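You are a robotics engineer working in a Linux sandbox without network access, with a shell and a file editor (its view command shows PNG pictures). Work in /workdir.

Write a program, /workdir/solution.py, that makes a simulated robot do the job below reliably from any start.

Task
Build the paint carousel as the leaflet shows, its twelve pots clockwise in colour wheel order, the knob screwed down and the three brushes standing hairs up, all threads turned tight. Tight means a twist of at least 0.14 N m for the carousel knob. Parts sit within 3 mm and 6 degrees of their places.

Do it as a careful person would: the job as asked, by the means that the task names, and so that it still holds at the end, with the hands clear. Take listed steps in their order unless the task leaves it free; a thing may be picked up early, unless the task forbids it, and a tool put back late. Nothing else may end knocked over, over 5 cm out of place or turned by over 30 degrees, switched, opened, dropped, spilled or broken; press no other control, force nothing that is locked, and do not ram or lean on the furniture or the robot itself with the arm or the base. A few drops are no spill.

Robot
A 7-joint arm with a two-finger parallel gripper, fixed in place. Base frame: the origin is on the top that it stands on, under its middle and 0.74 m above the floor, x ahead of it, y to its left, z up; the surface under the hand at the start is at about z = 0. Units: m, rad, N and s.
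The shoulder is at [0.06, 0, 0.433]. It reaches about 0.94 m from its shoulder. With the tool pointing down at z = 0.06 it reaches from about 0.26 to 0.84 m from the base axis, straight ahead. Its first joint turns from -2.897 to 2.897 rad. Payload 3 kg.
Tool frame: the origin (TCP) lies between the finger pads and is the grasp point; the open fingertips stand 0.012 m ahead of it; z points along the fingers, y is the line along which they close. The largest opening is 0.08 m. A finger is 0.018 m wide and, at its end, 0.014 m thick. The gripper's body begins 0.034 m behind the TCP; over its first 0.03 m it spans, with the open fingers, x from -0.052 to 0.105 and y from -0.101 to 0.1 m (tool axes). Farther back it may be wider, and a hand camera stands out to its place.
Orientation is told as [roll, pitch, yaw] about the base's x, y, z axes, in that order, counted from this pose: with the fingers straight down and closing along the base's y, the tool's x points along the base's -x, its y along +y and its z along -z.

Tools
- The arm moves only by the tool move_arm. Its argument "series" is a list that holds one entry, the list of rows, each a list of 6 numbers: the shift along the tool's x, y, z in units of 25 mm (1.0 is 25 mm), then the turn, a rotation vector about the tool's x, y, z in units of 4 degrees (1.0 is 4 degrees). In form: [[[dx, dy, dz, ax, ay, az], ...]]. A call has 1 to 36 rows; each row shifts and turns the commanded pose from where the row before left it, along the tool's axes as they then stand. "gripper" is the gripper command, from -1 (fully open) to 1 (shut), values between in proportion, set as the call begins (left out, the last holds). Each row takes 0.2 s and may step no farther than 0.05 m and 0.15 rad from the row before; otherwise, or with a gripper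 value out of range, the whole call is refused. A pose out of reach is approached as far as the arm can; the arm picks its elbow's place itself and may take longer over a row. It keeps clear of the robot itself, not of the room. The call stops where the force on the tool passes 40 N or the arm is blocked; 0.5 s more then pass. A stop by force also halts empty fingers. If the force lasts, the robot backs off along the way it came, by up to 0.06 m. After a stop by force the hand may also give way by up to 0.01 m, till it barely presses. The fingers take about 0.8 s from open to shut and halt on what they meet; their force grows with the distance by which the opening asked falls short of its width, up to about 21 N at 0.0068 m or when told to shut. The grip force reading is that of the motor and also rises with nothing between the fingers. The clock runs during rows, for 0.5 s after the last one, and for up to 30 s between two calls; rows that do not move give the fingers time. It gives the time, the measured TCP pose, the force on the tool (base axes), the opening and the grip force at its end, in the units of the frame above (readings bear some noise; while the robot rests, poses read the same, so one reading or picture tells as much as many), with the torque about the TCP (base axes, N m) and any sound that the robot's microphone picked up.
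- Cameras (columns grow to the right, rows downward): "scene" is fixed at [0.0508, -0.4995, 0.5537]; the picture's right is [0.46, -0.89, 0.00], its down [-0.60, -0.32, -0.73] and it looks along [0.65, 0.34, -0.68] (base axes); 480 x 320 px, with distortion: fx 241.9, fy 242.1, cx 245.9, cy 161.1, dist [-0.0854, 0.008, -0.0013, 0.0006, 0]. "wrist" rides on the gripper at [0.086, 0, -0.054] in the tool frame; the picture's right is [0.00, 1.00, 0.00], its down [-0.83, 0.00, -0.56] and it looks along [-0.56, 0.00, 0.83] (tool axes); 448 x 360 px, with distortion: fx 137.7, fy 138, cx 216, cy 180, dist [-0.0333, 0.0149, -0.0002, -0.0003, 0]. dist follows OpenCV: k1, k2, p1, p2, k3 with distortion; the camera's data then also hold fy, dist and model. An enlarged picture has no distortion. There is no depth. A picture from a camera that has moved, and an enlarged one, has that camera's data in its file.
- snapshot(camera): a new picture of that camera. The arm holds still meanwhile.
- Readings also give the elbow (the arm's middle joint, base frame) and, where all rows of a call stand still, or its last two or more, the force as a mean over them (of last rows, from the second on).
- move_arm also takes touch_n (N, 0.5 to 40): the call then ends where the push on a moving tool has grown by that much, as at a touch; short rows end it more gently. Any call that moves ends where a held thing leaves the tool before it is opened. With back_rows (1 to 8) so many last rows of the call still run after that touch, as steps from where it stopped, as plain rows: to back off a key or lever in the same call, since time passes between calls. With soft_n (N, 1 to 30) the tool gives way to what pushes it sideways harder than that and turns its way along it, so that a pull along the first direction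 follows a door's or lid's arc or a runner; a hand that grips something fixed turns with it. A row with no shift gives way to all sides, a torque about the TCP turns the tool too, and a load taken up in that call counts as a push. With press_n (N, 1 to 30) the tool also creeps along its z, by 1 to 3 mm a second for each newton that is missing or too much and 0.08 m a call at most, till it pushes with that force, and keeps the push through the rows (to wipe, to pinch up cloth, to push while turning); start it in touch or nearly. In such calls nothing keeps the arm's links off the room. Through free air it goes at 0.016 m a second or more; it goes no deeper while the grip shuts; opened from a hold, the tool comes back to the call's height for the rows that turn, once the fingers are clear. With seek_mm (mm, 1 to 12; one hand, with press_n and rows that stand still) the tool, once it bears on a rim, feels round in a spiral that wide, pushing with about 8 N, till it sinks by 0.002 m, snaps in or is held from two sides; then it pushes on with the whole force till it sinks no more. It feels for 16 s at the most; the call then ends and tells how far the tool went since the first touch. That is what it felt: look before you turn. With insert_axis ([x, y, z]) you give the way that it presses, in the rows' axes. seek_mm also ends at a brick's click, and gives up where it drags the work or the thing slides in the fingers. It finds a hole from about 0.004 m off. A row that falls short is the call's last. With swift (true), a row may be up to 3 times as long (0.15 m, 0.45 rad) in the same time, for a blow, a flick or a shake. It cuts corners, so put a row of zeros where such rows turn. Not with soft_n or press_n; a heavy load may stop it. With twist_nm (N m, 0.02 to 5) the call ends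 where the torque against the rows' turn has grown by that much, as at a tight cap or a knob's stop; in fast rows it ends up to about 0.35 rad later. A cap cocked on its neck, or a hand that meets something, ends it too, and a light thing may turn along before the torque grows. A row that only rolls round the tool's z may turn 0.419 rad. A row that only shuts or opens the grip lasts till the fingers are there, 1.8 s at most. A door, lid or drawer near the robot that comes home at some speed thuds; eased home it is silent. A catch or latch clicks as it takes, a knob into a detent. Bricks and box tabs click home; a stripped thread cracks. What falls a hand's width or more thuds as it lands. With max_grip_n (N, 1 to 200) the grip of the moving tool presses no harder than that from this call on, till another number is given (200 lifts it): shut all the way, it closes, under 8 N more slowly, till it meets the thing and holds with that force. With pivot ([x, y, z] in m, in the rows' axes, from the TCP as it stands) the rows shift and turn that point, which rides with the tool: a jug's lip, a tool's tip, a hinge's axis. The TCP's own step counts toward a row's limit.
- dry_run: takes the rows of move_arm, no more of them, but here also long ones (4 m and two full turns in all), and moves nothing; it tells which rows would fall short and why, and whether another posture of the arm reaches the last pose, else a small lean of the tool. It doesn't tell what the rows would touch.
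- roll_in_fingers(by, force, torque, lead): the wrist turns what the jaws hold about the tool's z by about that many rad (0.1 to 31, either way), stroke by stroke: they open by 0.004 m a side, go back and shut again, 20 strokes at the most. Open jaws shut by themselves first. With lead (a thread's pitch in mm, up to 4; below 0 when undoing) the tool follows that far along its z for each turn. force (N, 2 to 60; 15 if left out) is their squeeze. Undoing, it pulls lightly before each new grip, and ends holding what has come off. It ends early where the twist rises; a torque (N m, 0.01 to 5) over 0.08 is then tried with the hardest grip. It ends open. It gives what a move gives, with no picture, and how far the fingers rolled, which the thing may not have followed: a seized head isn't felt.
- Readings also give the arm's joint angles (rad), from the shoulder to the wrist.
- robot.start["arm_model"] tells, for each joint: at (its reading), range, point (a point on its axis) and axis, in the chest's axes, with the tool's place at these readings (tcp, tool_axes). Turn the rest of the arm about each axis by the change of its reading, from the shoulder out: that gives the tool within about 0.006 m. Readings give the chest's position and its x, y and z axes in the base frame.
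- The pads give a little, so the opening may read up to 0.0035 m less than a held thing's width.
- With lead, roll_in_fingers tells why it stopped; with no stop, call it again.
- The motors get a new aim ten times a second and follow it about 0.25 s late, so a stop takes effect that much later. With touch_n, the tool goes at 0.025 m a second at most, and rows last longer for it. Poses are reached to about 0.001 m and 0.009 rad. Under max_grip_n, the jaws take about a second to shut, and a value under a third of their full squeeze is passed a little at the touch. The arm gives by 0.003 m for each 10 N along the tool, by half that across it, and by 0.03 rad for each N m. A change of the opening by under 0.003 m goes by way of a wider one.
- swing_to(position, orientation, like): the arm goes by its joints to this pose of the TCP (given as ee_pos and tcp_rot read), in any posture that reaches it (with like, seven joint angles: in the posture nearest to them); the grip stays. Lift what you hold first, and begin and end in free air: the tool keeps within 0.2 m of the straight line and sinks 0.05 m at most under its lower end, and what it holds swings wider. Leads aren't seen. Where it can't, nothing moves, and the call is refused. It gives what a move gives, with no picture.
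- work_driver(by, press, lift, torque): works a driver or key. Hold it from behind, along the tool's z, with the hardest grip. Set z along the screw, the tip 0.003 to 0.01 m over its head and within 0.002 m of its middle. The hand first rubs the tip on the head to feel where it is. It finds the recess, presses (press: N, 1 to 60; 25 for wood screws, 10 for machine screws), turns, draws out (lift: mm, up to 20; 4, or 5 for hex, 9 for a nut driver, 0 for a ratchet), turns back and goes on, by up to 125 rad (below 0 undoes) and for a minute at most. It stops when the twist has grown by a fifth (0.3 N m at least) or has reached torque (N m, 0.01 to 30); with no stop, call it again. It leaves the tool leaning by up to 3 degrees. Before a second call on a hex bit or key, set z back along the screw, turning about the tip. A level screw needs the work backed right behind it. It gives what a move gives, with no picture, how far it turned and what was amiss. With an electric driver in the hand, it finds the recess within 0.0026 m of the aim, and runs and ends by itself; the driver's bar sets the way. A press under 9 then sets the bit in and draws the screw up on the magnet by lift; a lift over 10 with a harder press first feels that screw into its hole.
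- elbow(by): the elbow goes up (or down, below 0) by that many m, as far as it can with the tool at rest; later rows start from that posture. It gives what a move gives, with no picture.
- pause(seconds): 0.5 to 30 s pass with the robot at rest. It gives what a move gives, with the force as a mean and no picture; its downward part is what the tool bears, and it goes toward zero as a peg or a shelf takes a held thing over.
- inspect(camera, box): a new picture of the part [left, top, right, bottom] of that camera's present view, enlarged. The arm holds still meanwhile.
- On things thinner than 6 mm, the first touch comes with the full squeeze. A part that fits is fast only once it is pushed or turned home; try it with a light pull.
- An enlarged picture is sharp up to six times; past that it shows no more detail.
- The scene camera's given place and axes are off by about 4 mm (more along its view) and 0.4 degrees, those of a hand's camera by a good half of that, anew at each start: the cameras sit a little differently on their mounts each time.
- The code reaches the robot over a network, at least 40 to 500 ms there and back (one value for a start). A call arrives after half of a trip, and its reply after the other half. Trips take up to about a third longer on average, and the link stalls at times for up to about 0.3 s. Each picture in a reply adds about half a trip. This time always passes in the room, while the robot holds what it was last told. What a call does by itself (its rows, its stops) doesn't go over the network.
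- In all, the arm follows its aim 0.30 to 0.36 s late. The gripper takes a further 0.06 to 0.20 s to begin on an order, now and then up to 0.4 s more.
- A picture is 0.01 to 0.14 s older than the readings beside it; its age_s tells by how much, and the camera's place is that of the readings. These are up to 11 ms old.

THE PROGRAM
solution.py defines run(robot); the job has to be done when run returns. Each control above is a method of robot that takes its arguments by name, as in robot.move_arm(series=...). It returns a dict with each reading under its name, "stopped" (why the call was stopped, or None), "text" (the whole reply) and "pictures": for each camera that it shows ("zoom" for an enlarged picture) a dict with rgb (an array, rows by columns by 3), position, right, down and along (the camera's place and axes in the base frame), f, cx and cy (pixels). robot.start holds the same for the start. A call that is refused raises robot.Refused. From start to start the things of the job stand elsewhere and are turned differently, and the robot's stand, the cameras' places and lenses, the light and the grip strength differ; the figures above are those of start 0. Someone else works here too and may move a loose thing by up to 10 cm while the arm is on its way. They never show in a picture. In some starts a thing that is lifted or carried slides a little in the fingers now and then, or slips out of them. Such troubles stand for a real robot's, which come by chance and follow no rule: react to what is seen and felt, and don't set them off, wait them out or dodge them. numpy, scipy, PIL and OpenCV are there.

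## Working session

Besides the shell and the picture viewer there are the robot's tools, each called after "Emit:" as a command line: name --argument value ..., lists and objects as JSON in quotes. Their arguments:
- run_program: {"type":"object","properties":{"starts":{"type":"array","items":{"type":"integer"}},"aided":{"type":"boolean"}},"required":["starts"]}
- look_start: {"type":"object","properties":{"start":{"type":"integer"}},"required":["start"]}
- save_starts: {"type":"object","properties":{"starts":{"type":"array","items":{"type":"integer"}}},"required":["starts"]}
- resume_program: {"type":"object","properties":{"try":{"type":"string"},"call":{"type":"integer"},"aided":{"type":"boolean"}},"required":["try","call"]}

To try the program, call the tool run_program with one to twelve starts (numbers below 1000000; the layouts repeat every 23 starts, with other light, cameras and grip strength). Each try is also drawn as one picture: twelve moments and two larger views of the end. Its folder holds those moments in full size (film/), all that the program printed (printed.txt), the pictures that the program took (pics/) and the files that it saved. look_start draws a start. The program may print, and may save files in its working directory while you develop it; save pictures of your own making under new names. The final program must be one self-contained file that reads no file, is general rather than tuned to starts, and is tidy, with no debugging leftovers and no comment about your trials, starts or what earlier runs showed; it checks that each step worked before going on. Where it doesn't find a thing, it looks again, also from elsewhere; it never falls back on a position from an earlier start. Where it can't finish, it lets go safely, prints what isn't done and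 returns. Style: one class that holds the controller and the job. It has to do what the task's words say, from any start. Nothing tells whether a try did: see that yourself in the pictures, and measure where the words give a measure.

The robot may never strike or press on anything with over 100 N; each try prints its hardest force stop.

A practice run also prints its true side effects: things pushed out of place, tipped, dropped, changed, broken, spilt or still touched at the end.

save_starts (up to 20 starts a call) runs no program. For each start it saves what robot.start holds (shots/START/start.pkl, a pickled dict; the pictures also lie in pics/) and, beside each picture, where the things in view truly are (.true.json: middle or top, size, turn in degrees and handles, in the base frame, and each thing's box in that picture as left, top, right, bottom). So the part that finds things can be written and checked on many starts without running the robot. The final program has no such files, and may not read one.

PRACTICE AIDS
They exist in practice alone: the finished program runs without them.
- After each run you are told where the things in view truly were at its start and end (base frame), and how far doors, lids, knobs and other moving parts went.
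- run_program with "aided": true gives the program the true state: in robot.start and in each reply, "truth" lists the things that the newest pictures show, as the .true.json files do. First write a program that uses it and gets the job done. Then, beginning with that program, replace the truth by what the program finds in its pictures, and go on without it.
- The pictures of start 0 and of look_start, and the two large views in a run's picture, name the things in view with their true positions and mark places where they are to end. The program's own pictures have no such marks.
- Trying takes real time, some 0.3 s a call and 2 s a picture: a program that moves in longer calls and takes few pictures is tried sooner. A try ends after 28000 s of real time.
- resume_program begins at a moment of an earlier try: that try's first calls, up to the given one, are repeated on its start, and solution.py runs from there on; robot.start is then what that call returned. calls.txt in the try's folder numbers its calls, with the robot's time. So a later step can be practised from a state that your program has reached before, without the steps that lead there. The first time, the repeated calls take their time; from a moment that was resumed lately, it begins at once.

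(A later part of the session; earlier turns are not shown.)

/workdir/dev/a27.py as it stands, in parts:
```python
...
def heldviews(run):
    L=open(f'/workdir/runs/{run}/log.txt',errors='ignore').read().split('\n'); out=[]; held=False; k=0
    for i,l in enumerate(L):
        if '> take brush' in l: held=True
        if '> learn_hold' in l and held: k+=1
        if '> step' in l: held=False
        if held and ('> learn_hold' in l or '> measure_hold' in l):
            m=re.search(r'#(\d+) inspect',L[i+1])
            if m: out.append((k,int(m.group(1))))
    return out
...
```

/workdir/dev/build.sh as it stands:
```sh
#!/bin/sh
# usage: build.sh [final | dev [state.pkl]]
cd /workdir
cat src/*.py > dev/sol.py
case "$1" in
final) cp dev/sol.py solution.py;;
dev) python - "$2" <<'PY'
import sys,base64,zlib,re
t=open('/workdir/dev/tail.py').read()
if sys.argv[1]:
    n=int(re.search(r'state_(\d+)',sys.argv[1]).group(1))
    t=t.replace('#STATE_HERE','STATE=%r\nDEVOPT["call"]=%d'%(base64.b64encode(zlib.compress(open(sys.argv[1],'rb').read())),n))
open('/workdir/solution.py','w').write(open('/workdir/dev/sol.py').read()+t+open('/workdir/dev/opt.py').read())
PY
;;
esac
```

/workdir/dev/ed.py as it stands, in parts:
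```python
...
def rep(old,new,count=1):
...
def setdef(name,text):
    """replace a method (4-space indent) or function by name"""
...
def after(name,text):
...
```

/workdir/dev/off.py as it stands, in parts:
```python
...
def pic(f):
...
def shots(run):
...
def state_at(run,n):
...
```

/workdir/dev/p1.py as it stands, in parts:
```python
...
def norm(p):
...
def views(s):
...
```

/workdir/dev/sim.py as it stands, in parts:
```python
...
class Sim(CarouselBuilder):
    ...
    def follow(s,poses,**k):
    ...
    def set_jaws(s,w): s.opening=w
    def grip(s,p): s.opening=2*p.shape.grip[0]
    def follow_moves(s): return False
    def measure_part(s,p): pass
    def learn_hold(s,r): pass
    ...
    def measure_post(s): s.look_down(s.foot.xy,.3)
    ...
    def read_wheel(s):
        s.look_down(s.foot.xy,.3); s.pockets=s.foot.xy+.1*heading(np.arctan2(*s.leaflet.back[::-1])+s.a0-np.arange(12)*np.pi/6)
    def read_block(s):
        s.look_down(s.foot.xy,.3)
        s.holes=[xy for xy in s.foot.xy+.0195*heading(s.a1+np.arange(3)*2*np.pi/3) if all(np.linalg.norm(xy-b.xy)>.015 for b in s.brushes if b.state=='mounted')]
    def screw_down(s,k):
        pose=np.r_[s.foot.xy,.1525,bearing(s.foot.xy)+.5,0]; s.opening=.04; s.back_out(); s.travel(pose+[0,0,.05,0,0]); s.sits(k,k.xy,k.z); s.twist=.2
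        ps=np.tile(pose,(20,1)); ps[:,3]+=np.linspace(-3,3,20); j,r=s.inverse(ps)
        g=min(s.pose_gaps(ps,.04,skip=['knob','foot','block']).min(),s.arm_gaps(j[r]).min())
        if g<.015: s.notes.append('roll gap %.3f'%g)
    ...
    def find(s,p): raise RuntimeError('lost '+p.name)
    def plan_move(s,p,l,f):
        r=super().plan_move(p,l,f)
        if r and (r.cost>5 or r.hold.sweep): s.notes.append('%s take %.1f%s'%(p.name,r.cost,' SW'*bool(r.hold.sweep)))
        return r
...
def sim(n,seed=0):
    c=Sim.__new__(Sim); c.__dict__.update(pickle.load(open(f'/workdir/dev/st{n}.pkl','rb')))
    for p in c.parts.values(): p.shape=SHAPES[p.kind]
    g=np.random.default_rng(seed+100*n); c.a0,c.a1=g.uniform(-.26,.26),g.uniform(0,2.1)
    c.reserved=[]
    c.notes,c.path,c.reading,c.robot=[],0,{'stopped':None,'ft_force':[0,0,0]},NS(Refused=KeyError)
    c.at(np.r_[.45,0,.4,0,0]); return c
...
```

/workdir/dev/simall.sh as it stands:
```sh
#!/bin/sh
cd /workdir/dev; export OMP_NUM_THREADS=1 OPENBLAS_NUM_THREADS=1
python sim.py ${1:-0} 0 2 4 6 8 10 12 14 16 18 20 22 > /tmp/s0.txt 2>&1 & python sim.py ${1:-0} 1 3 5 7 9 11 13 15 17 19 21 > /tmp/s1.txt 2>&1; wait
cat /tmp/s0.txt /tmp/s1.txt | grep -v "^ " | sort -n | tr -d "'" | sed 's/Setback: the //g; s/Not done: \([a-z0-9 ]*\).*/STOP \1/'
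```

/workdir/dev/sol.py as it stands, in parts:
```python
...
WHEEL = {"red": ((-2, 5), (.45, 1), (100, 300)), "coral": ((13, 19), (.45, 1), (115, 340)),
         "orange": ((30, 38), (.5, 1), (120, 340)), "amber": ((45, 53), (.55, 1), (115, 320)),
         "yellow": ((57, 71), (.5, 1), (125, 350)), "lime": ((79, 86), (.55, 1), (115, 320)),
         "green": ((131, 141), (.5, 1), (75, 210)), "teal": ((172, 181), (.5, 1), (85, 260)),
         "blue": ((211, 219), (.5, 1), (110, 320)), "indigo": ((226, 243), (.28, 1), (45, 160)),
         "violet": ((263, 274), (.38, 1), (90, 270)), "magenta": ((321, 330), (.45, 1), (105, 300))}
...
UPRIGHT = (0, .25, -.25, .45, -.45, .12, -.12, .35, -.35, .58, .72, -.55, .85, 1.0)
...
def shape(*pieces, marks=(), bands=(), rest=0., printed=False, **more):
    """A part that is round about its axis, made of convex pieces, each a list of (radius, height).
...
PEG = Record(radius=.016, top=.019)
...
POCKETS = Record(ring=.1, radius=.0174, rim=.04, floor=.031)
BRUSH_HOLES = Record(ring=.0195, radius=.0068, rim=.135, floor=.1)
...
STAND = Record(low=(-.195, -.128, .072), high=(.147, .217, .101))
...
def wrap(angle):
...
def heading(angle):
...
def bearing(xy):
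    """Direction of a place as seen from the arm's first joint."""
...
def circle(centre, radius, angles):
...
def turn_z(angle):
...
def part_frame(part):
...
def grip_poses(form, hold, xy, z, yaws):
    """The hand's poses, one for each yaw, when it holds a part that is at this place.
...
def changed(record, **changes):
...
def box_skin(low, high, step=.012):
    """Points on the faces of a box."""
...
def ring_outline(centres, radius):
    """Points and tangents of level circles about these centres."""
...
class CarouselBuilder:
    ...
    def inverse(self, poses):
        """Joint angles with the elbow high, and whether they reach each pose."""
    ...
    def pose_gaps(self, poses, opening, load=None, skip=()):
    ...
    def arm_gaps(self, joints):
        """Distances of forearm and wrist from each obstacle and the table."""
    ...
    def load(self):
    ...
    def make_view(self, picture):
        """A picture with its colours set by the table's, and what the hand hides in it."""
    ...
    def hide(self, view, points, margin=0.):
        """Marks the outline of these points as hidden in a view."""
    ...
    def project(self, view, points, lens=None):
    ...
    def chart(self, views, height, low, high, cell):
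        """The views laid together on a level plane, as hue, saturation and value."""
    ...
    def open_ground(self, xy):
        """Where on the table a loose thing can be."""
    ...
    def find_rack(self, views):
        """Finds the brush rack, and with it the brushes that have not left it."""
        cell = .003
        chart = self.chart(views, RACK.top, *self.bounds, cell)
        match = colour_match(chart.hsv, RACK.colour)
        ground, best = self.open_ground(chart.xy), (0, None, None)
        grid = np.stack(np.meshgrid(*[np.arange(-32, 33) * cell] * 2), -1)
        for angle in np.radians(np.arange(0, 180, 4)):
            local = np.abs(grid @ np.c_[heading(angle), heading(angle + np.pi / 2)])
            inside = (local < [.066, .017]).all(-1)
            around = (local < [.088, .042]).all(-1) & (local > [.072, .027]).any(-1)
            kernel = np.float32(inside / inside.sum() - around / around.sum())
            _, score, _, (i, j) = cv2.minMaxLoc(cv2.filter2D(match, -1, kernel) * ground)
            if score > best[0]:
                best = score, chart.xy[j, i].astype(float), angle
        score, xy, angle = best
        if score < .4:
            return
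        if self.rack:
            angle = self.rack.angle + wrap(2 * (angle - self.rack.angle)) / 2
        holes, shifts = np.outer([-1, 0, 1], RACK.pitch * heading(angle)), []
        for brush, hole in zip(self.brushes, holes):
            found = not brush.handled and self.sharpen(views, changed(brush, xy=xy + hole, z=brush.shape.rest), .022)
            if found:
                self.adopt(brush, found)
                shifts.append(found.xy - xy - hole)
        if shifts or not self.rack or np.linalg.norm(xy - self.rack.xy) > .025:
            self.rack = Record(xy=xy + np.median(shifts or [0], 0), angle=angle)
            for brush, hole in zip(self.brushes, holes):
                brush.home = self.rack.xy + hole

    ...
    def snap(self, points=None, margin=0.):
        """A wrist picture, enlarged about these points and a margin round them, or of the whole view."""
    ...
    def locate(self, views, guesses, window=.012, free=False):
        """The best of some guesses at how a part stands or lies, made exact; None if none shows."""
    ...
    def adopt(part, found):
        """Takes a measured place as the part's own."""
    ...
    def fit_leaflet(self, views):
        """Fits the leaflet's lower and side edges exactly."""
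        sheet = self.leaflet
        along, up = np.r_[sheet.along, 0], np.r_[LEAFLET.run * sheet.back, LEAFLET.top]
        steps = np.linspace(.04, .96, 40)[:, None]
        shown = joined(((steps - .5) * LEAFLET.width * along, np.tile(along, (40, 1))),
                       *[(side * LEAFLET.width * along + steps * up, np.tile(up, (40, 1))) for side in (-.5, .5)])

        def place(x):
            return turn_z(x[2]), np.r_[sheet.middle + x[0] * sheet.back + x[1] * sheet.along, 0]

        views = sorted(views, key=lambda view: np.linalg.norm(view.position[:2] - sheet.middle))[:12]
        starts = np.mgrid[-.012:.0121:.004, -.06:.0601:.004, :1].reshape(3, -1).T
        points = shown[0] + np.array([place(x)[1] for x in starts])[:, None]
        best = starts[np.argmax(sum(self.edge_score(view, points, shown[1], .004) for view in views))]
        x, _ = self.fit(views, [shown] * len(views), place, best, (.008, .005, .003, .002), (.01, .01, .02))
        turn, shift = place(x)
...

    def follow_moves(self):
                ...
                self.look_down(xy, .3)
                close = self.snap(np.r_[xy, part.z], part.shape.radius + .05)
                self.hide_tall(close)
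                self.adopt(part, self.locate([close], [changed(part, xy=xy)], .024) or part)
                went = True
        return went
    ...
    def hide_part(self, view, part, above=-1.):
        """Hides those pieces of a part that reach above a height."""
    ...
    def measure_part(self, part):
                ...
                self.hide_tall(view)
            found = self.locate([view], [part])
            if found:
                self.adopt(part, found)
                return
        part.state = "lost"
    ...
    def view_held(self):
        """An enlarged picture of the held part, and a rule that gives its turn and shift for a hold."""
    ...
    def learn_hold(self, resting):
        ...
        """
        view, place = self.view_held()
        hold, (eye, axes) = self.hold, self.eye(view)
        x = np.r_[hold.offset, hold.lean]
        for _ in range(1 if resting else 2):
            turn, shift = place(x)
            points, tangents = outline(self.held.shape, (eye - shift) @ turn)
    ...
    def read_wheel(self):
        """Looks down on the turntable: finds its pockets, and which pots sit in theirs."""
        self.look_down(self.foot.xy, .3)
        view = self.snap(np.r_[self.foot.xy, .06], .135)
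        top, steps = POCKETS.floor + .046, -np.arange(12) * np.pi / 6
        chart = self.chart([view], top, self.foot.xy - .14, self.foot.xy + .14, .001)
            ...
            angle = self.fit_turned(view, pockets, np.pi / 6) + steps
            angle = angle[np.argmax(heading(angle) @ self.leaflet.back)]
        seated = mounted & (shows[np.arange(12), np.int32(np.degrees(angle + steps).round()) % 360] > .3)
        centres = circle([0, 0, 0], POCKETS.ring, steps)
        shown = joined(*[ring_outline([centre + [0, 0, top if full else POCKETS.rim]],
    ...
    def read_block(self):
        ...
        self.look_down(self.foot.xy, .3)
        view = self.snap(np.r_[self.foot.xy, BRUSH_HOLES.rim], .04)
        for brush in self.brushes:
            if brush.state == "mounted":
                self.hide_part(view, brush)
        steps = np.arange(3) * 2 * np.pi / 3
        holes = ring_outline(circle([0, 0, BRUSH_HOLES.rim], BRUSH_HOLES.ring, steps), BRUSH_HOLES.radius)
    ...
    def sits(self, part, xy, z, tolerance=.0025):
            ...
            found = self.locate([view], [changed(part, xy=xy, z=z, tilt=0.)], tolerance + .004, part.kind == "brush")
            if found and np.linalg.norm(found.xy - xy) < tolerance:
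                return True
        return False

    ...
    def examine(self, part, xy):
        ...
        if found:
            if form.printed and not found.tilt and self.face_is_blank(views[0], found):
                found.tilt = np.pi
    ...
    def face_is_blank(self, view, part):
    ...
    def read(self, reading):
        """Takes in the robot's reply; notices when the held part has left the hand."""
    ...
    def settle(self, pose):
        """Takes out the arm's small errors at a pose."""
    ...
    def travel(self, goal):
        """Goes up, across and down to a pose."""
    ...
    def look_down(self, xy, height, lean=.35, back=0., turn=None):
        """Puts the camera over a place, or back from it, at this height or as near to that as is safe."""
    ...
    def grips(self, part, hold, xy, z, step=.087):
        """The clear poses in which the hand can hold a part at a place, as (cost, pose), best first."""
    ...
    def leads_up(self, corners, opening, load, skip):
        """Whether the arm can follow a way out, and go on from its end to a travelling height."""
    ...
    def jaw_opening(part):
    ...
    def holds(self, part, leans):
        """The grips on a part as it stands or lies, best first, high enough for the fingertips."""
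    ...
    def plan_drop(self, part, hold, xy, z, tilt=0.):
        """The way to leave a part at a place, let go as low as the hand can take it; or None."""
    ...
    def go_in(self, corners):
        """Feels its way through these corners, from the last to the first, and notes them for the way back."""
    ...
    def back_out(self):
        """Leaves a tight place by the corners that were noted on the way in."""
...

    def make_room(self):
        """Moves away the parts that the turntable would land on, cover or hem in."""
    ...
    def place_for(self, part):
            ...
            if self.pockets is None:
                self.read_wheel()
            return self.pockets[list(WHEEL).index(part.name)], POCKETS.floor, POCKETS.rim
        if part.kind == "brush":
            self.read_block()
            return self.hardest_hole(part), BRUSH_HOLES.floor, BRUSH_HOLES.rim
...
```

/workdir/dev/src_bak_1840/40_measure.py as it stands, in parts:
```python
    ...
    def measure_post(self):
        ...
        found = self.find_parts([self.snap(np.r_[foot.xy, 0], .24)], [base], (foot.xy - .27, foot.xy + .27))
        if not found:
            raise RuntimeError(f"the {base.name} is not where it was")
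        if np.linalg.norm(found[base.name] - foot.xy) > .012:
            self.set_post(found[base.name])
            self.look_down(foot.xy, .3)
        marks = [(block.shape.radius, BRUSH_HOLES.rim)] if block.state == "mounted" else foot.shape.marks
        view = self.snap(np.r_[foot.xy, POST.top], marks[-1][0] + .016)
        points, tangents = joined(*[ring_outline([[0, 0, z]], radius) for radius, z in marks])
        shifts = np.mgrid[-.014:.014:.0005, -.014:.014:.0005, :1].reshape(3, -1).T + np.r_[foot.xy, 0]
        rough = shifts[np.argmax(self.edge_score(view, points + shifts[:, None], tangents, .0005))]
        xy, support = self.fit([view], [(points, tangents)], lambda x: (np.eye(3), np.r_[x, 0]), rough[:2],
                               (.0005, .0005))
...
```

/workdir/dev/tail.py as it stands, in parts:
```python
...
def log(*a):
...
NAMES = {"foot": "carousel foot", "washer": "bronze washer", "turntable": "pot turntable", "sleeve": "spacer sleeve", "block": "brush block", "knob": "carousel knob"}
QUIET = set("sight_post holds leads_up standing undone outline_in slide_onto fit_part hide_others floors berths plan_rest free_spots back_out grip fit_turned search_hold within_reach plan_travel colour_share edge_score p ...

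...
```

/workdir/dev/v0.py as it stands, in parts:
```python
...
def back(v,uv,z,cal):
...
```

```bash
cd /workdir/dev; cat > e43.py <<'E'
from ed import *
# wheel check with brushes standing
rep('''        self.look_down(self.foot.xy, .3)
        view = self.snap(np.r_[self.foot.xy, .06], .135)
''','''        self.look_down(self.foot.xy, .43 if any(brush.state == "mounted" for brush in self.brushes) else .3)
        view = self.snap(np.r_[self.foot.xy, .06], .135)
        self.hide_brushes(view)
''')
rep('''        seated = mounted & (shows[np.arange(12), np.int32(np.degrees(angle + steps).round()) % 360] > .3)
''','''        own = np.int32(np.degrees(angle + steps).round()) % 360
        hidden = cv2.blur(np.float32(chart.seen), (30, 30))[cells[own, 1], cells[own, 0]] < .7
        seated = mounted & (hidden | (shows[np.arange(12), own] > .3))
''')
rep('''        view = self.snap(np.r_[self.foot.xy, BRUSH_HOLES.rim], .04)
        for brush in self.brushes:
            if brush.state == "mounted":
                self.hide_part(view, brush)
''','''        view = self.snap(np.r_[self.foot.xy, BRUSH_HOLES.rim], .04)
        self.hide_brushes(view)
''')
rep('''        view, place = self.view_held()
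        for brush in self.brushes:
            if brush.state == "mounted":
                self.hide_part(view, brush)
''','''        view, place = self.view_held()
        self.hide_brushes(view)
''')
setdef('hide_tall','''
    def hide_fixtures(self, view):
        """Hides the arm's stand and, once it is bare, the washer's peg in a view."""
        self.hide(view, box_skin(STAND.low, STAND.high, 1))
        washer = self.parts["washer"]
        if washer.state == "mounted" and washer.home is not None:
            self.hide(view, ring_outline([[*washer.home, z] for z in (0, PEG.top)], PEG.radius)[0])

    def hide_brushes(self, view):
        """Hides the brushes that stand in the block."""
        for brush in self.brushes:
            if brush.state == "mounted":
                self.hide_part(view, brush)

    def hide_tall(self, view):
        """Hides the fixtures, the held part and the growing carousel in a view."""
        self.hide_fixtures(view)
        if self.held:
            self.hide(view, self.load() @ self.axes.T + self.tcp, .002)
        for part in self.parts.values():
            if part.state == "mounted":
                self.hide_part(view, part)
''')
rep('''        sheet = self.leaflet
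        self.hide(view, box_skin(STAND.low, STAND.high, 1))
''','''        sheet = self.leaflet
        self.hide_fixtures(view)
''')
rep('''                close = self.snap(np.r_[xy, part.z], part.shape.radius + .05)
                self.hide_tall(close)
                self.adopt(part, self.locate([close], [changed(part, xy=xy)], .024) or part)
''','''                close = self.snap(np.c_[[xy, part.xy], [part.z] * 2], part.shape.radius + .04)
                self.hide_tall(close)
                self.adopt(part, self.locate([close], [changed(part, xy=xy), part], .024) or part)
''')
rep('''            found = self.locate([view], [part])
            if found:
                self.adopt(part, found)
''','''            found = self.locate([view], [part])
            if found:
                self.adopt(part, self.locate([view], [found]) or found)
''')
rep('''        ground, best = self.open_ground(chart.xy), (0, None, None)
''','''        ground, best = self.open_ground(chart.xy), (0, None, None)
        if self.rack:
            ground &= np.linalg.norm(chart.xy - self.rack.xy, axis=-1) < .13
            if self.parts["turntable"].xy is not None:
                ground &= np.linalg.norm(chart.xy - self.parts["turntable"].xy, axis=-1) > .15
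''')
rep('''            if found and np.linalg.norm(found.xy - xy) < tolerance:
                return True
''','''            if found and np.linalg.norm(found.xy - xy) < tolerance:
                return not self.is_overturned(view, found)
''')
rep('''        if found:
            if form.printed and not found.tilt and self.face_is_blank(views[0], found):
                found.tilt = np.pi
            self.adopt(part, found)
        return bool(found)
''','''        if not found:
            return False
        self.adopt(part, found)
        if form.printed and part.tilt > 1:
            self.look_down(part.xy, part.z + .17, 0, .11, .8 + wrap(part.facing + np.pi - bearing(part.xy) - .8))
            if self.is_overturned(self.snap(np.r_[part.xy, level], size), part):
                part.tilt, part.facing = np.pi - part.tilt, part.facing + np.pi
        elif not part.tilt and self.is_overturned(views[0], part):
            part.tilt = np.pi
        return True
''')
setdef('face_is_blank','''
    def is_overturned(self, view, part):
        """Whether the end taken for a part's top shows blank, though its top bears letters or holes."""
        (turn, shift), (radius, height) = part_frame(part), part.shape.face
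        eye = (self.eye(view)[0] - shift) @ turn - [0, 0, height]
        if not part.shape.printed or eye[2] < .3 * np.linalg.norm(eye):
            return False
        face = np.vstack([circle([0, 0, height], radius * share, np.arange(60) * np.pi / 30)
                          for share in np.linspace(.35, .8, 8)]) @ turn.T + shift
        shades = cv2.remap(view.rgb.sum(2), np.float32(self.project(view, face))[None], None, cv2.INTER_LINEAR)
        return np.mean(np.abs(np.log(shades / np.median(shades))) > .2) < .03
''')
E
python e43.py; cd ..; sh dev/build.sh; cd dev; sed -i 's/def measure_part(s,p): pass/def measure_part(s,p): pass\n    def feel(s,pose,*a,**k): return s.follow([pose])/' sim.py; sed -i 's/^QUIET = set("/QUIET = set("grips go_in hide_fixtures hide_brushes measure_brush /' tail.py
cat > a34.py <<'E'
# blank-face statistic on all upright pots in recorded measure_part pictures
from off import *
import collections
res=collections.defaultdict(list)
for run in sorted(glob.glob('/workdir/runs/036_*')):
    run=run.split('/')[-1]; F=shots(run); L=open(f'/workdir/runs/{run}/log.txt',errors='ignore').read().split('\n'); c=None
    for i,l in enumerate(L):
        m=re.search(r'> measure_part (\w+)$',l)
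        if m and (m.group(1) in WHEEL or m.group(1)=='block'):
            n=int(re.search(r'#(\d+)',L[i+1]).group(1)); q=re.search(r'@\[ *(\S+) +(\S+?) *\] z0.0000 t0.00',L[i+4])
            if not q: continue
            c=c or state_at(run,n); c.opening=.046
            p=changed(c.parts[m.group(1)],xy=np.array([float(q.group(1)),float(q.group(2))]),z=0.,tilt=0.); v=c.make_view(pic(F[n]))
            r,h=p.shape.face
            face=np.vstack([circle([*p.xy,h],r*s,np.arange(60)*np.pi/30) for s in np.linspace(.35,.8,8)])
            sh=cv2.remap(v.rgb.sum(2),np.float32(c.project(v,face))[None],None,cv2.INTER_LINEAR)
            res[p.name].append(round(float(np.mean(np.abs(np.log(sh/np.median(sh)))>.2)),2))
for k,v in res.items(): print(k,sorted(v))
E
python a34.py
```

```text
red [0.17, 0.17, 0.18, 0.18, 0.18, 0.18, 0.19, 0.19, 0.19, 0.19, 0.2, 0.2]
coral [0.07, 0.08, 0.08, 0.08, 0.09, 0.09, 0.09, 0.1, 0.15, 0.41]
orange [0.06, 0.07, 0.07, 0.07, 0.07, 0.07, 0.07, 0.07, 0.07, 0.07, 0.07, 0.07, 0.19]
amber [0.07, 0.07, 0.07, 0.08, 0.08, 0.09, 0.09, 0.09, 0.09, 0.09, 0.09, 0.13, 0.17]
yellow [0.06, 0.07, 0.07, 0.07, 0.07, 0.07, 0.07, 0.08, 0.08, 0.31]
lime [0.09, 0.1, 0.1, 0.1, 0.11, 0.11, 0.11, 0.11, 0.11, 0.11, 0.11, 0.11, 0.12]
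green [0.11, 0.12, 0.13, 0.14, 0.14, 0.14, 0.15, 0.16, 0.16, 0.17]
teal [0.1, 0.1, 0.1, 0.11, 0.11, 0.11, 0.12, 0.14, 0.16]
blue [0.13, 0.14, 0.14, 0.15, 0.15, 0.16, 0.16, 0.18, 0.23, 0.29, 0.3, 0.43]
indigo [0.13, 0.13, 0.17, 0.18, 0.2, 0.25, 0.27, 0.33, 0.42, 0.44, 0.58]
violet [0.07, 0.09, 0.1, 0.1, 0.11, 0.11, 0.11, 0.12, 0.12, 0.12, 0.16, 0.27]
magenta [0.06, 0.06, 0.06, 0.07, 0.07, 0.07, 0.1, 0.1, 0.1]
block [0.0, 0.16, 0.21, 0.22, 0.23, 0.24, 0.27, 0.29, 0.44, 0.46, 0.52]
```

```bash
cd /workdir; sed -i 's/    def plan_move(s,p,l,f):/    def take(s,p,f):\n        r=super().take(p,f)\n        if r and p.kind=="brush": s.notes.append("b%.2f"%s.hold.lean)\n        return r\n    def plan_move(s,p,l,f):/' dev/sim.py; timeout 570 sh dev/simall.sh 3 2>&1 | cut -c1-250
```

```text
0 31s [aside red, b-0.72] []
1 29s [aside orange, aside knob, b-0.72, b-0.55] []
2 26s [aside amber, aside knob, b-0.72] []
3 47s [aside orange, aside lime, aside knob, b-0.72] []
4 35s [aside amber, aside violet, aside knob, b-0.72, b-0.45] []
5 34s [aside yellow, aside indigo, aside sleeve, knob take 5.8 SW, aside knob, teal take 1.3 SW, b-0.72, b0.25] []
6 41s [aside violet, aside magenta, b-0.72, b-0.35] []
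7 48s [aside yellow, aside blue, aside violet, aside block, aside red, red take 0.6 SW, b-0.72] []
8 36s [aside teal, aside sleeve, b-0.72] []
9 24s [aside orange, aside yellow, aside green, aside block, aside sleeve, b-0.55, b-0.72] []
10 26s [b-0.72] []
11 24s [aside orange, aside sleeve, aside knob, red take 3.3 SW, green take 0.4 SW, b-0.72, b-0.35] []
12 35s [aside knob, red take 0.2 SW, orange take 1.9 SW, b-0.72, b-0.25] []
13 26s [aside lime, aside green, aside block, aside sleeve, b-0.72] []
14 26s [aside blue, aside sleeve, b-0.72] []
15 42s [aside sleeve, orange take 0.6 SW, b-0.72] []
16 35s [aside lime, aside knob, aside magenta] [STOP magenta
17 28s [knob take 5.6 SW, aside knob, b-0.72] []
18 27s [b-0.72] []
19 24s [aside orange, aside amber, aside green, aside indigo, aside knob, violet take 2.1 SW, b-0.72] []
20 43s [aside coral, aside sleeve, magenta leave 7.2 z0.031 l-0.12, aside knob, b-0.55, b0.25, b-0.35] []
21 32s [aside amber, b-0.72, b-0.35, b-0.55] []
22 54s [aside blue, aside violet, aside sleeve, magenta leave 7.2 z0.031 l0.00, b-0.72] []
```

```bash
cd /workdir; cat dev/simall.sh; cd dev; timeout 300 python sim.py 3 16 | cut -c1-600
```

```text
#!/bin/sh
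cd /workdir/dev; export OMP_NUM_THREADS=1 OPENBLAS_NUM_THREADS=1
python sim.py ${1:-0} 0 2 4 6 8 10 12 14 16 18 20 22 > /tmp/s0.txt 2>&1 & python sim.py ${1:-0} 1 3 5 7 9 11 13 15 17 19 21 > /tmp/s1.txt 2>&1; wait
cat /tmp/s0.txt /tmp/s1.txt | grep -v "^ " | sort -n | tr -d "'" | sed 's/Setback: the //g; s/Not done: \([a-z0-9 ]*\).*/STOP \1/'
16 40s ['aside lime', 'aside knob', 'aside magenta'] ['Not done: magenta, sleeve, block, knob, brush 1, brush 2, brush 3.']
```

```bash
cd /workdir/dev; cat > a35.py <<'E'
from sim import *
# for each layout, turntable angle and choice of red's pocket: worst cost of leaving a pot
import itertools
def prep(n):
    c=sim(n); w,t=c.parts['washer'],c.parts['turntable']
    w.state=t.state='mounted'; w.xy=t.xy=c.foot.xy; w.z,t.z=.022,.027
    for p in c.parts.values():
        if p.state=='loose' and p.kind!='brush': p.state,p.xy='lost',None
    return c
def cost(c,a,before,after):
    P=c.foot.xy+.1*heading(np.arctan2(*c.leaflet.back[::-1])+a-np.array([0,-1,1])*np.pi/6)
    for p,xy,on in zip(c.pots[1:3],P[1:],(before,after)):
        p.state,p.xy,p.z=('mounted',xy,.031) if on else ('lost',None,0)
    red=c.pots[0]; red.z=0.; red.tilt=0.; best=99
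    for h in c.holds(red,UPRIGHT):
        if h.sweep: break
        g=c.grips(red,h,P[0],.031)
        if g: best=min(best,g[0][0])
    return best
if __name__=='__main__':
  for n in map(int,sys.argv[1:]):
    c=prep(n); d=-(c.foot.xy-c.leaflet.middle)@c.leaflet.back
    print(n,'foot to leaflet %.3f'%d,flush=True)
    if d>.15: continue
    A=np.radians(np.arange(-75,76,10))
    for lab,b,a in (('none',0,0),('one',1,0),('both',1,1)): print('   %5s'%lab,' '.join('%4.1f'%cost(c,x,b,a) for x in A),flush=True)
E
export OMP_NUM_THREADS=1; python a35.py 0 2 4 6 8 10 12 14 16 18 20 22 > /tmp/a.txt & python a35.py 1 3 5 7 9 11 13 15 17 19 21 > /tmp/b.txt; wait; cat /tmp/a.txt /tmp/b.txt
```

```text
0 foot to leaflet 0.118
    none  0.0  0.0  0.0  0.0  0.0  0.0  0.0  0.0  0.1  0.1  0.0  0.0  0.0  0.0  0.0  0.0
     one  0.0  0.0  0.1  0.3  0.4  2.3  4.7  2.6  0.9  0.1  0.1  0.1  0.1  0.0  0.0  0.0
    both  0.3  0.3  0.3  0.3  0.4  2.3  6.8 99.0 99.0  7.2  2.5  0.4  0.4  0.3  0.3  0.3
2 foot to leaflet 0.202
4 foot to leaflet 0.150
6 foot to leaflet 0.132
    none  0.0  0.0  0.0  0.0  0.0  0.0  0.0  0.0  0.0  0.1  0.1  0.0  0.0  0.0  0.0  0.0
     one  0.0  0.0  0.0  0.1  0.3  1.1  1.8  0.8  0.3  0.1  0.1  0.1  0.1  0.1  0.0  0.0
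    both  0.2  0.3  0.3  0.3  0.3  1.1  3.0  7.0  7.2  3.2  0.9  0.4  0.3  0.3  0.3  0.3
8 foot to leaflet 0.145
    none  0.0  0.0  0.0  0.0  0.0  0.0  0.0  0.0  0.0  0.0  0.0  0.0  0.0  0.0  0.0  0.0
     one  0.0  0.0  0.0  0.0  0.2  0.2  0.5  0.2  0.1  0.1  0.1  0.1  0.1  0.1  0.0  0.0
    both  0.3  0.2  0.2  0.3  0.2  0.2  1.2  3.2  3.4  1.1  0.4  0.3  0.3  0.3  0.4  0.3
10 foot to leaflet 0.115
    none  0.0  0.0  0.1  0.0  0.0  0.0  0.0  0.0  0.1  0.1  0.1  0.0  0.0  0.0  0.0  0.0
     one  0.0  0.0  0.1  0.3  0.6  2.8  5.9  2.8  0.9  0.2  0.1  0.1  0.1  0.1  0.0  0.0
    both  0.2  0.2  0.3  0.3  0.6  2.8  8.2 99.0 99.0  6.8  2.6  0.6  0.3  0.3  0.3  0.3
12 foot to leaflet 0.138
    none  0.0  0.0  0.0  0.0  0.0  0.0  0.0  0.0  0.0  0.0  0.0  0.0  0.0  0.0  0.0  0.0
     one  0.0  0.0  0.0  0.0  0.2  0.5  1.0  0.5  0.2  0.1  0.1  0.1  0.1  0.0  0.0  0.0
    both  0.2  0.3  0.3  0.2  0.2  0.5  2.2  5.0  5.0  2.4  0.6  0.3  0.3  0.4  0.3  0.3
14 foot to leaflet 0.123
    none  0.0  0.0  0.0  0.0  0.0  0.0  0.0  0.0  0.1  0.1  0.1  0.0  0.0  0.0  0.0  0.0
     one  0.0  0.0  0.0  0.3  0.3  1.6  3.7  1.7  0.5  0.1  0.1  0.1  0.1  0.0  0.0  0.0
    both  0.3  0.3  0.3  0.3  0.3  1.6  5.0 99.0 99.0  5.1  1.7  0.3  0.3  0.3  0.3  0.3
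16 foot to leaflet 0.107
    none  0.0  0.0  0.1  0.0  0.0  0.0  0.1  0.1  0.3  0.1  0.1  0.1  0.0  0.0  0.0  0.0
     one  0.0  0.0  0.1  0.3  1.1  4.2 99.0  5.0  2.2  0.7  0.1  0.1  0.1  0.1  0.0  0.0
    both  0.3  0.2  0.2  0.3  1.1  4.2 99.0 99.0 99.0 99.0  3.9  1.2  0.3  0.3  0.3  0.3
18 foot to leaflet 0.194
20 foot to leaflet 0.100
    none  0.0  0.0  0.0  0.0  0.0  0.1  0.2  1.1  1.1  0.2  0.1  0.0  0.0  0.0  0.0  0.0
     one  0.1  0.1  0.3  0.4  1.7  5.9 99.0  8.3  4.7  1.4  0.1  0.0  0.0  0.0  0.0  0.0
    both  0.4  0.3  0.3  0.5  1.7  5.9 99.0 99.0 99.0 99.0  6.2  1.7  0.4  0.3  0.3  0.3
22 foot to leaflet 0.104
    none  0.0  0.0  0.0  0.0  0.0  0.0  0.1  0.4  0.5  0.1  0.0  0.0  0.0  0.0  0.0  0.0
     one  0.0  0.0  0.3  0.2  1.2  4.4 99.0  6.4  3.3  0.8  0.1  0.1  0.0  0.0  0.0  0.0
    both  0.2  0.3  0.3  0.2  1.2  4.4 99.0 99.0 99.0 99.0  5.2  1.3  0.4  0.3  0.3  0.3
1 foot to leaflet 0.165
3 foot to leaflet 0.117
    none  0.0  0.0  0.0  0.0  0.0  0.0  0.0  0.0  0.1  0.1  0.1  0.0  0.0  0.0  0.0  0.0
     one  0.0  0.0  0.1  0.3  0.5  2.8  5.2  2.7  0.9  0.2  0.1  0.1  0.1  0.0  0.0  0.0
    both  0.3  0.3  0.3  0.3  0.5  2.8  7.1 99.0 99.0  7.0  2.7  0.4  0.3  0.3  0.3  0.3
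5 foot to leaflet 0.210
7 foot to leaflet 0.148
    none  0.0  0.0  0.0  0.0  0.0  0.0  0.0  0.0  0.0  0.0  0.0  0.0  0.0  0.0  0.0  0.0
     one  0.0  0.0  0.0  0.0  0.0  0.2  0.3  0.2  0.1  0.1  0.1  0.1  0.1  0.1  0.0  0.0
    both  0.9  0.2  0.3  0.3  0.2  0.2  0.9  2.7  2.8  1.0  0.3  0.3  0.3  0.3  0.3  0.4
9 foot to leaflet 0.155
11 foot to leaflet 0.194
13 foot to leaflet 0.186
15 foot to leaflet 0.147
    none  0.0  0.0  0.0  0.0  0.0  0.0  0.0  0.0  0.0  0.0  0.0  0.0  0.0  0.0  0.0  0.0
     one  0.0  0.0  0.0  0.0  0.1  0.3  0.4  0.2  0.1  0.1  0.1  0.1  0.1  0.0  0.0  0.0
    both  0.3  0.3  0.3  0.3  0.3  0.3  1.1  2.7  2.8  1.1  0.4  0.3  0.3  0.3  0.3  0.3
17 foot to leaflet 0.212
19 foot to leaflet 0.159
21 foot to leaflet 0.142
    none  0.0  0.0  0.0  0.0  0.0  0.0  0.0  0.0  0.0  0.0  0.0  0.0  0.0  0.0  0.0  0.0
     one  0.0  0.0  0.0  0.0  0.2  0.3  0.7  0.3  0.1  0.1  0.1  0.1  0.1  0.1  0.0  0.0
    both  0.3  0.2  0.3  0.3  0.3  0.3  1.5  3.7  3.4  1.2  0.4  0.3  0.3  0.3  0.3  0.3
```

```bash
cd /workdir/dev; grep -c "def turn_wheel" ../src/*.py; cat > e44.py <<'E'
from ed import *
rep('''            angle = angle[np.argmax(heading(angle) @ self.leaflet.back)]
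''','''            angle = angle[np.argmax(heading(angle + .3) @ self.leaflet.back)]
''')
after('make_room','''
    def plan_turn(self, turn, lift):
        """The pot by which the hand can draw the turntable round by this angle, and the hand's poses; or None."""
        turns = np.linspace(0, turn, 12)
        mounted = [pot for pot in self.pots if pot.state == "mounted"]
        for pot in sorted(mounted, key=lambda pot: pot.xy @ self.leaflet.back):
            hold, opening = next(self.holds(pot, [0.])), self.jaw_opening(pot)
            places = self.foot.xy + [turn_z(angle)[:2, :2] @ (pot.xy - self.foot.xy) for angle in turns]
            for _, pose in self.grips(pot, hold, pot.xy, pot.z)[:8]:
                way = grip_poses(pot.shape, hold, places, pot.z, pose[3] + turns)
                joints, reached = self.inverse(way)
                gap = min(self.pose_gaps(way, opening, skip=WHEEL).min(), self.arm_gaps(joints).min())
                if (reached.all() and gap > .008
                        and all(self.leads_up([end + lift], opening, None, WHEEL) for end in way[[0, -1]])):
                    return pot, way
        return None

    def free_pocket(self, pot):
        """Turns the turntable if a pot's pocket is hemmed in between its neighbours and the leaflet."""
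        xy, lift = self.pockets[self.pots.index(pot)], np.array([0, 0, .05, 0, 0])
        aside = np.arctan2((xy - self.foot.xy) @ self.leaflet.along, (xy - self.foot.xy) @ self.leaflet.back)
        plan = self.plan_drop(pot, next(self.holds(changed(pot, tilt=0.), [0.])), xy, POCKETS.floor)
        hemmed_in = abs(aside) < .65 and (plan is None or plan.cost > 4)
        turning = hemmed_in and self.plan_turn(np.copysign(.9, aside) - aside, lift)
        if turning:
            other, way = turning
            self.set_jaws(self.jaw_opening(other))
            self.travel(way[0] + lift)
            self.settle(way[0] + lift)
            self.go_in([way[0], way[0] + lift])
            self.grip(other)
            self.follow(way[1:], touch_n=8.)
            self.way_back = [self.pose + lift]
            self.set_jaws(self.jaw_opening(other))
            self.back_out()
            self.measure_post()
            self.read_wheel()
''')
rep('''                self.read_wheel()
            return self.pockets[list(WHEEL).index(part.name)], POCKETS.floor, POCKETS.rim
''','''                self.read_wheel()
            self.free_pocket(part)
            return self.pockets[list(WHEEL).index(part.name)], POCKETS.floor, POCKETS.rim
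''')
rep("self.pockets[self.pots.index(pot)]","self.pockets[list(WHEEL).index(pot.name)]")
E
python e44.py; cd ..; sh dev/build.sh; cd dev; python - <<'E'
s=open('sim.py').read()
s=s.replace("np.arange(12)*np.pi/6)\n","np.arange(12)*np.pi/6)\n        for p,xy in zip(s.pots,s.pockets):\n            if p.state=='mounted': p.xy=xy\n    def plan_turn(s,t,l):\n        r=super().plan_turn(t,l); s.notes.append('turn %.2f %s'%(t,r and r[0].name))\n        if r: s.a0+=t\n        return r\n")
s=s.replace("g.uniform(-.26,.26)","g.uniform(-.26,.26)-.3")
open('sim.py','w').write(s)
E
export OMP_NUM_THREADS=1 OPENBLAS_NUM_THREADS=1; (python sim.py 3 16 20 22 0 3 ; python sim.py 5 16) > /tmp/a.txt 2>&1 & (python sim.py 4 16 20 22 10 14; python sim.py 5 20) > /tmp/b.txt 2>&1; wait; cat /tmp/a.txt /tmp/b.txt | cut -c1-260
```

```text
../src/10_head.py:0
../src/20_geometry.py:0
../src/25_class.py:0
../src/27_arm.py:0
../src/30_sight.py:0
../src/40_measure.py:0
../src/45_search.py:0
../src/50_move.py:0
../src/60_job.py:0
16 30s ['aside lime', 'aside knob', 'turn 0.89 lime', 'knob take 0.0 SW', 'b-0.72', 'b-0.35', 'b-0.55'] []
20 36s ['aside coral', 'aside sleeve', 'turn 0.78 lime', 'aside knob', 'b-0.55', 'b0.25', 'b-0.35'] []
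22 43s ['aside blue', 'aside violet', 'aside sleeve', 'red take 1.0 SW', 'turn 0.78 lime', 'b-0.72'] []
0 32s ['aside red', 'turn 0.89 lime', 'b-0.72'] []
3 51s ['aside orange', 'aside lime', 'turn 0.82 lime', 'aside knob', 'b-0.72'] []
16 36s ['aside lime', 'aside knob', 'turn 0.50 green', 'knob take 0.0 SW', 'b-0.72', 'b-0.45'] []
16 30s ['aside lime', 'aside knob', 'turn 0.45 green', 'knob take 0.0 SW', 'b-0.72'] []
20 35s ['aside coral', 'aside sleeve', 'turn 0.60 green', 'aside knob', 'b-0.55', 'b-0.72'] []
22 49s ['aside blue', 'aside violet', 'aside sleeve', 'turn 0.52 green', 'b-0.72', 'b-0.25'] []
10 28s ['turn -0.86 lime', 'b-0.72', 'b-0.55'] []
14 30s ['aside blue', 'aside sleeve', 'turn 0.83 lime', 'b-0.72', 'b-0.25', 'b-0.55'] []
20 38s ['aside coral', 'aside sleeve', 'turn 0.56 green', 'aside knob', 'b-0.55', 'b-0.72'] []
```

```bash
cd /workdir; grep -a -n -A6 "> step brush 1 loose" runs/036_start129/log.txt | head -8 | cut -c1-150; ls runs/036_start129/state_* | tail -12; cat dev/build.sh; grep -n "inspect\|move_arm" runs/036_start129/calls.txt | sed -n '600,604p' | cut -c1-150; head -5 runs/036_start129/calls.txt | cut -c1-200
```

```text
1724:  > step brush 1 loose
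1725-    > mount brush 1
1726-      > place_for brush 1
1727-        > read_block
1728-          > look_down [0.5431 0.05  ] 0.3000
1729-            > travel [0.5944 0.0854 0.2198 0.6032 0.35  ]
1730-              #610 move_arm t=1124 rows=6 {} [0.5956, 0.0851, 0.2197] F [0.6, 0.1, 0.0] T [0.0, -0.01, 0.02] w 0.0396 0.1  
--
runs/036_start129/state_0544.pkl
runs/036_start129/state_0571.pkl
runs/036_start129/state_0609.pkl
runs/036_start129/state_0665.pkl
runs/036_start129/state_0676.pkl
runs/036_start129/state_0706.pkl
runs/036_start129/state_0764.pkl
runs/036_start129/state_0811.pkl
runs/036_start129/state_0820.pkl
runs/036_start129/state_0856.pkl
runs/036_start129/state_0864.pkl
runs/036_start129/state_0874.pkl
#!/bin/sh
# usage: build.sh [final | dev [state.pkl]]
cd /workdir
cat src/*.py > dev/sol.py
case "$1" in
final) cp dev/sol.py solution.py;;
dev) python - "$2" <<'PY'
import sys,base64,zlib,re
t=open('/workdir/dev/tail.py').read()
if sys.argv[1]:
    n=int(re.search(r'state_(\d+)',sys.argv[1]).group(1))
    t=t.replace('#STATE_HERE','STATE=%r\nDEVOPT["call"]=%d'%(base64.b64encode(zlib.compress(open(sys.argv[1],'rb').read())),n))
open('/workdir/solution.py','w').write(open('/workdir/dev/sol.py').read()+t+open('/workdir/dev/opt.py').read())
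PY
;;
esac
625:625 1154.8 s move_arm
626:626 1155.9 s move_arm
627:627 1156.0 s inspect
628:628 1157.8 s move_arm
629:629 1157.8 s inspect
1 2.5 s move_arm
2 5.3 s move_arm
3 5.4 s inspect
4 5.5 s inspect
5 5.6 s inspect
```

```bash
cd /workdir; cat dev/opt.py; sh dev/build.sh dev runs/036_start129/state_0609.pkl; ls -la solution.py
```

```text
-rw-r--r-- 1 agent agent 124693 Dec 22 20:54 solution.py
```

Emit:
resume_program --try "036_start129" --call 609 --aided true

```text
start 129: the program ran to its end; ended at 1416 s after 191 calls; force stops 0; side effects: none; picture: runs/037_start129/film.png
truly, at the start (base frame, m): carousel foot middle [0.543, 0.051, 0.074], turned -135.0 degrees; bronze washer middle [0.487, 0.239, 0.014], turned -125.0 degrees; pot turntable middle [0.782, 0.327, 0.024], turned -136.0 degrees; red paint pot middle [0.542, -0.332, 0.023], turned -27.0 degrees; coral paint pot middle [0.235, -0.371, 0.023], turned -90.0 degrees; orange paint pot middle [0.39, 0.248, 0.023], turned -112.0 degrees; amber paint pot middle [0.306, 0.148, 0.023], turned 114.0 degrees; yellow paint pot middle [0.245, -0.173, 0.023], turned 151.0 degrees; lime paint pot middle [0.315, -0.116, 0.023], turned -135.0 degrees; green paint pot middle [0.131, -0.311, 0.023], turned -14.0 degrees; teal paint pot middle [0.345, -0.191, 0.023], turned -73.0 degrees; blue paint pot middle [0.422, -0.014, 0.023], turned 94.0 degrees; indigo paint pot middle [0.418, -0.165, 0.023], turned -3.0 degrees; violet paint pot middle [0.209, -0.293, 0.023], turned 95.0 degrees; magenta paint pot middle [0.454, -0.093, 0.023], turned 100.0 degrees; spacer sleeve middle [0.653, 0.089, 0.01], turned -57.0 degrees
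truly, at the end (base frame, m): pot turntable middle [0.543, 0.05, 0.051], turned -166.0 degrees; red paint pot middle [0.613, -0.022, 0.054], turned -1.0 degrees; coral paint pot middle [0.567, -0.047, 0.054], turned 154.0 degrees; orange paint pot middle [0.517, -0.046, 0.054], turned 99.0 degrees; amber paint pot middle [0.472, -0.019, 0.054], turned 59.0 degrees; yellow paint pot middle [0.445, 0.025, 0.054], turned -79.0 degrees; lime paint pot middle [0.448, 0.078, 0.054], turned -87.0 degrees; green paint pot middle [0.473, 0.122, 0.054], turned 76.0 degrees; teal paint pot middle [0.52, 0.146, 0.054], turned -13.0 degrees; blue paint pot middle [0.57, 0.146, 0.054], turned 106.0 degrees; indigo paint pot middle [0.614, 0.119, 0.054], turned 34.0 degrees; violet paint pot middle [0.641, 0.074, 0.054], turned 141.0 degrees; magenta paint pot middle [0.64, 0.022, 0.054], turned -14.0 degrees; brush block middle [0.544, 0.051, 0.115], turned -116.0 degrees; stencil brush middle [0.564, 0.053, 0.176], turned -27.0 degrees; stencil brush middle [0.536, 0.033, 0.176], turned -54.0 degrees
Setback: the brush 2 is held up on its way down
The carousel is built; the knob took 0.20 N m.
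```

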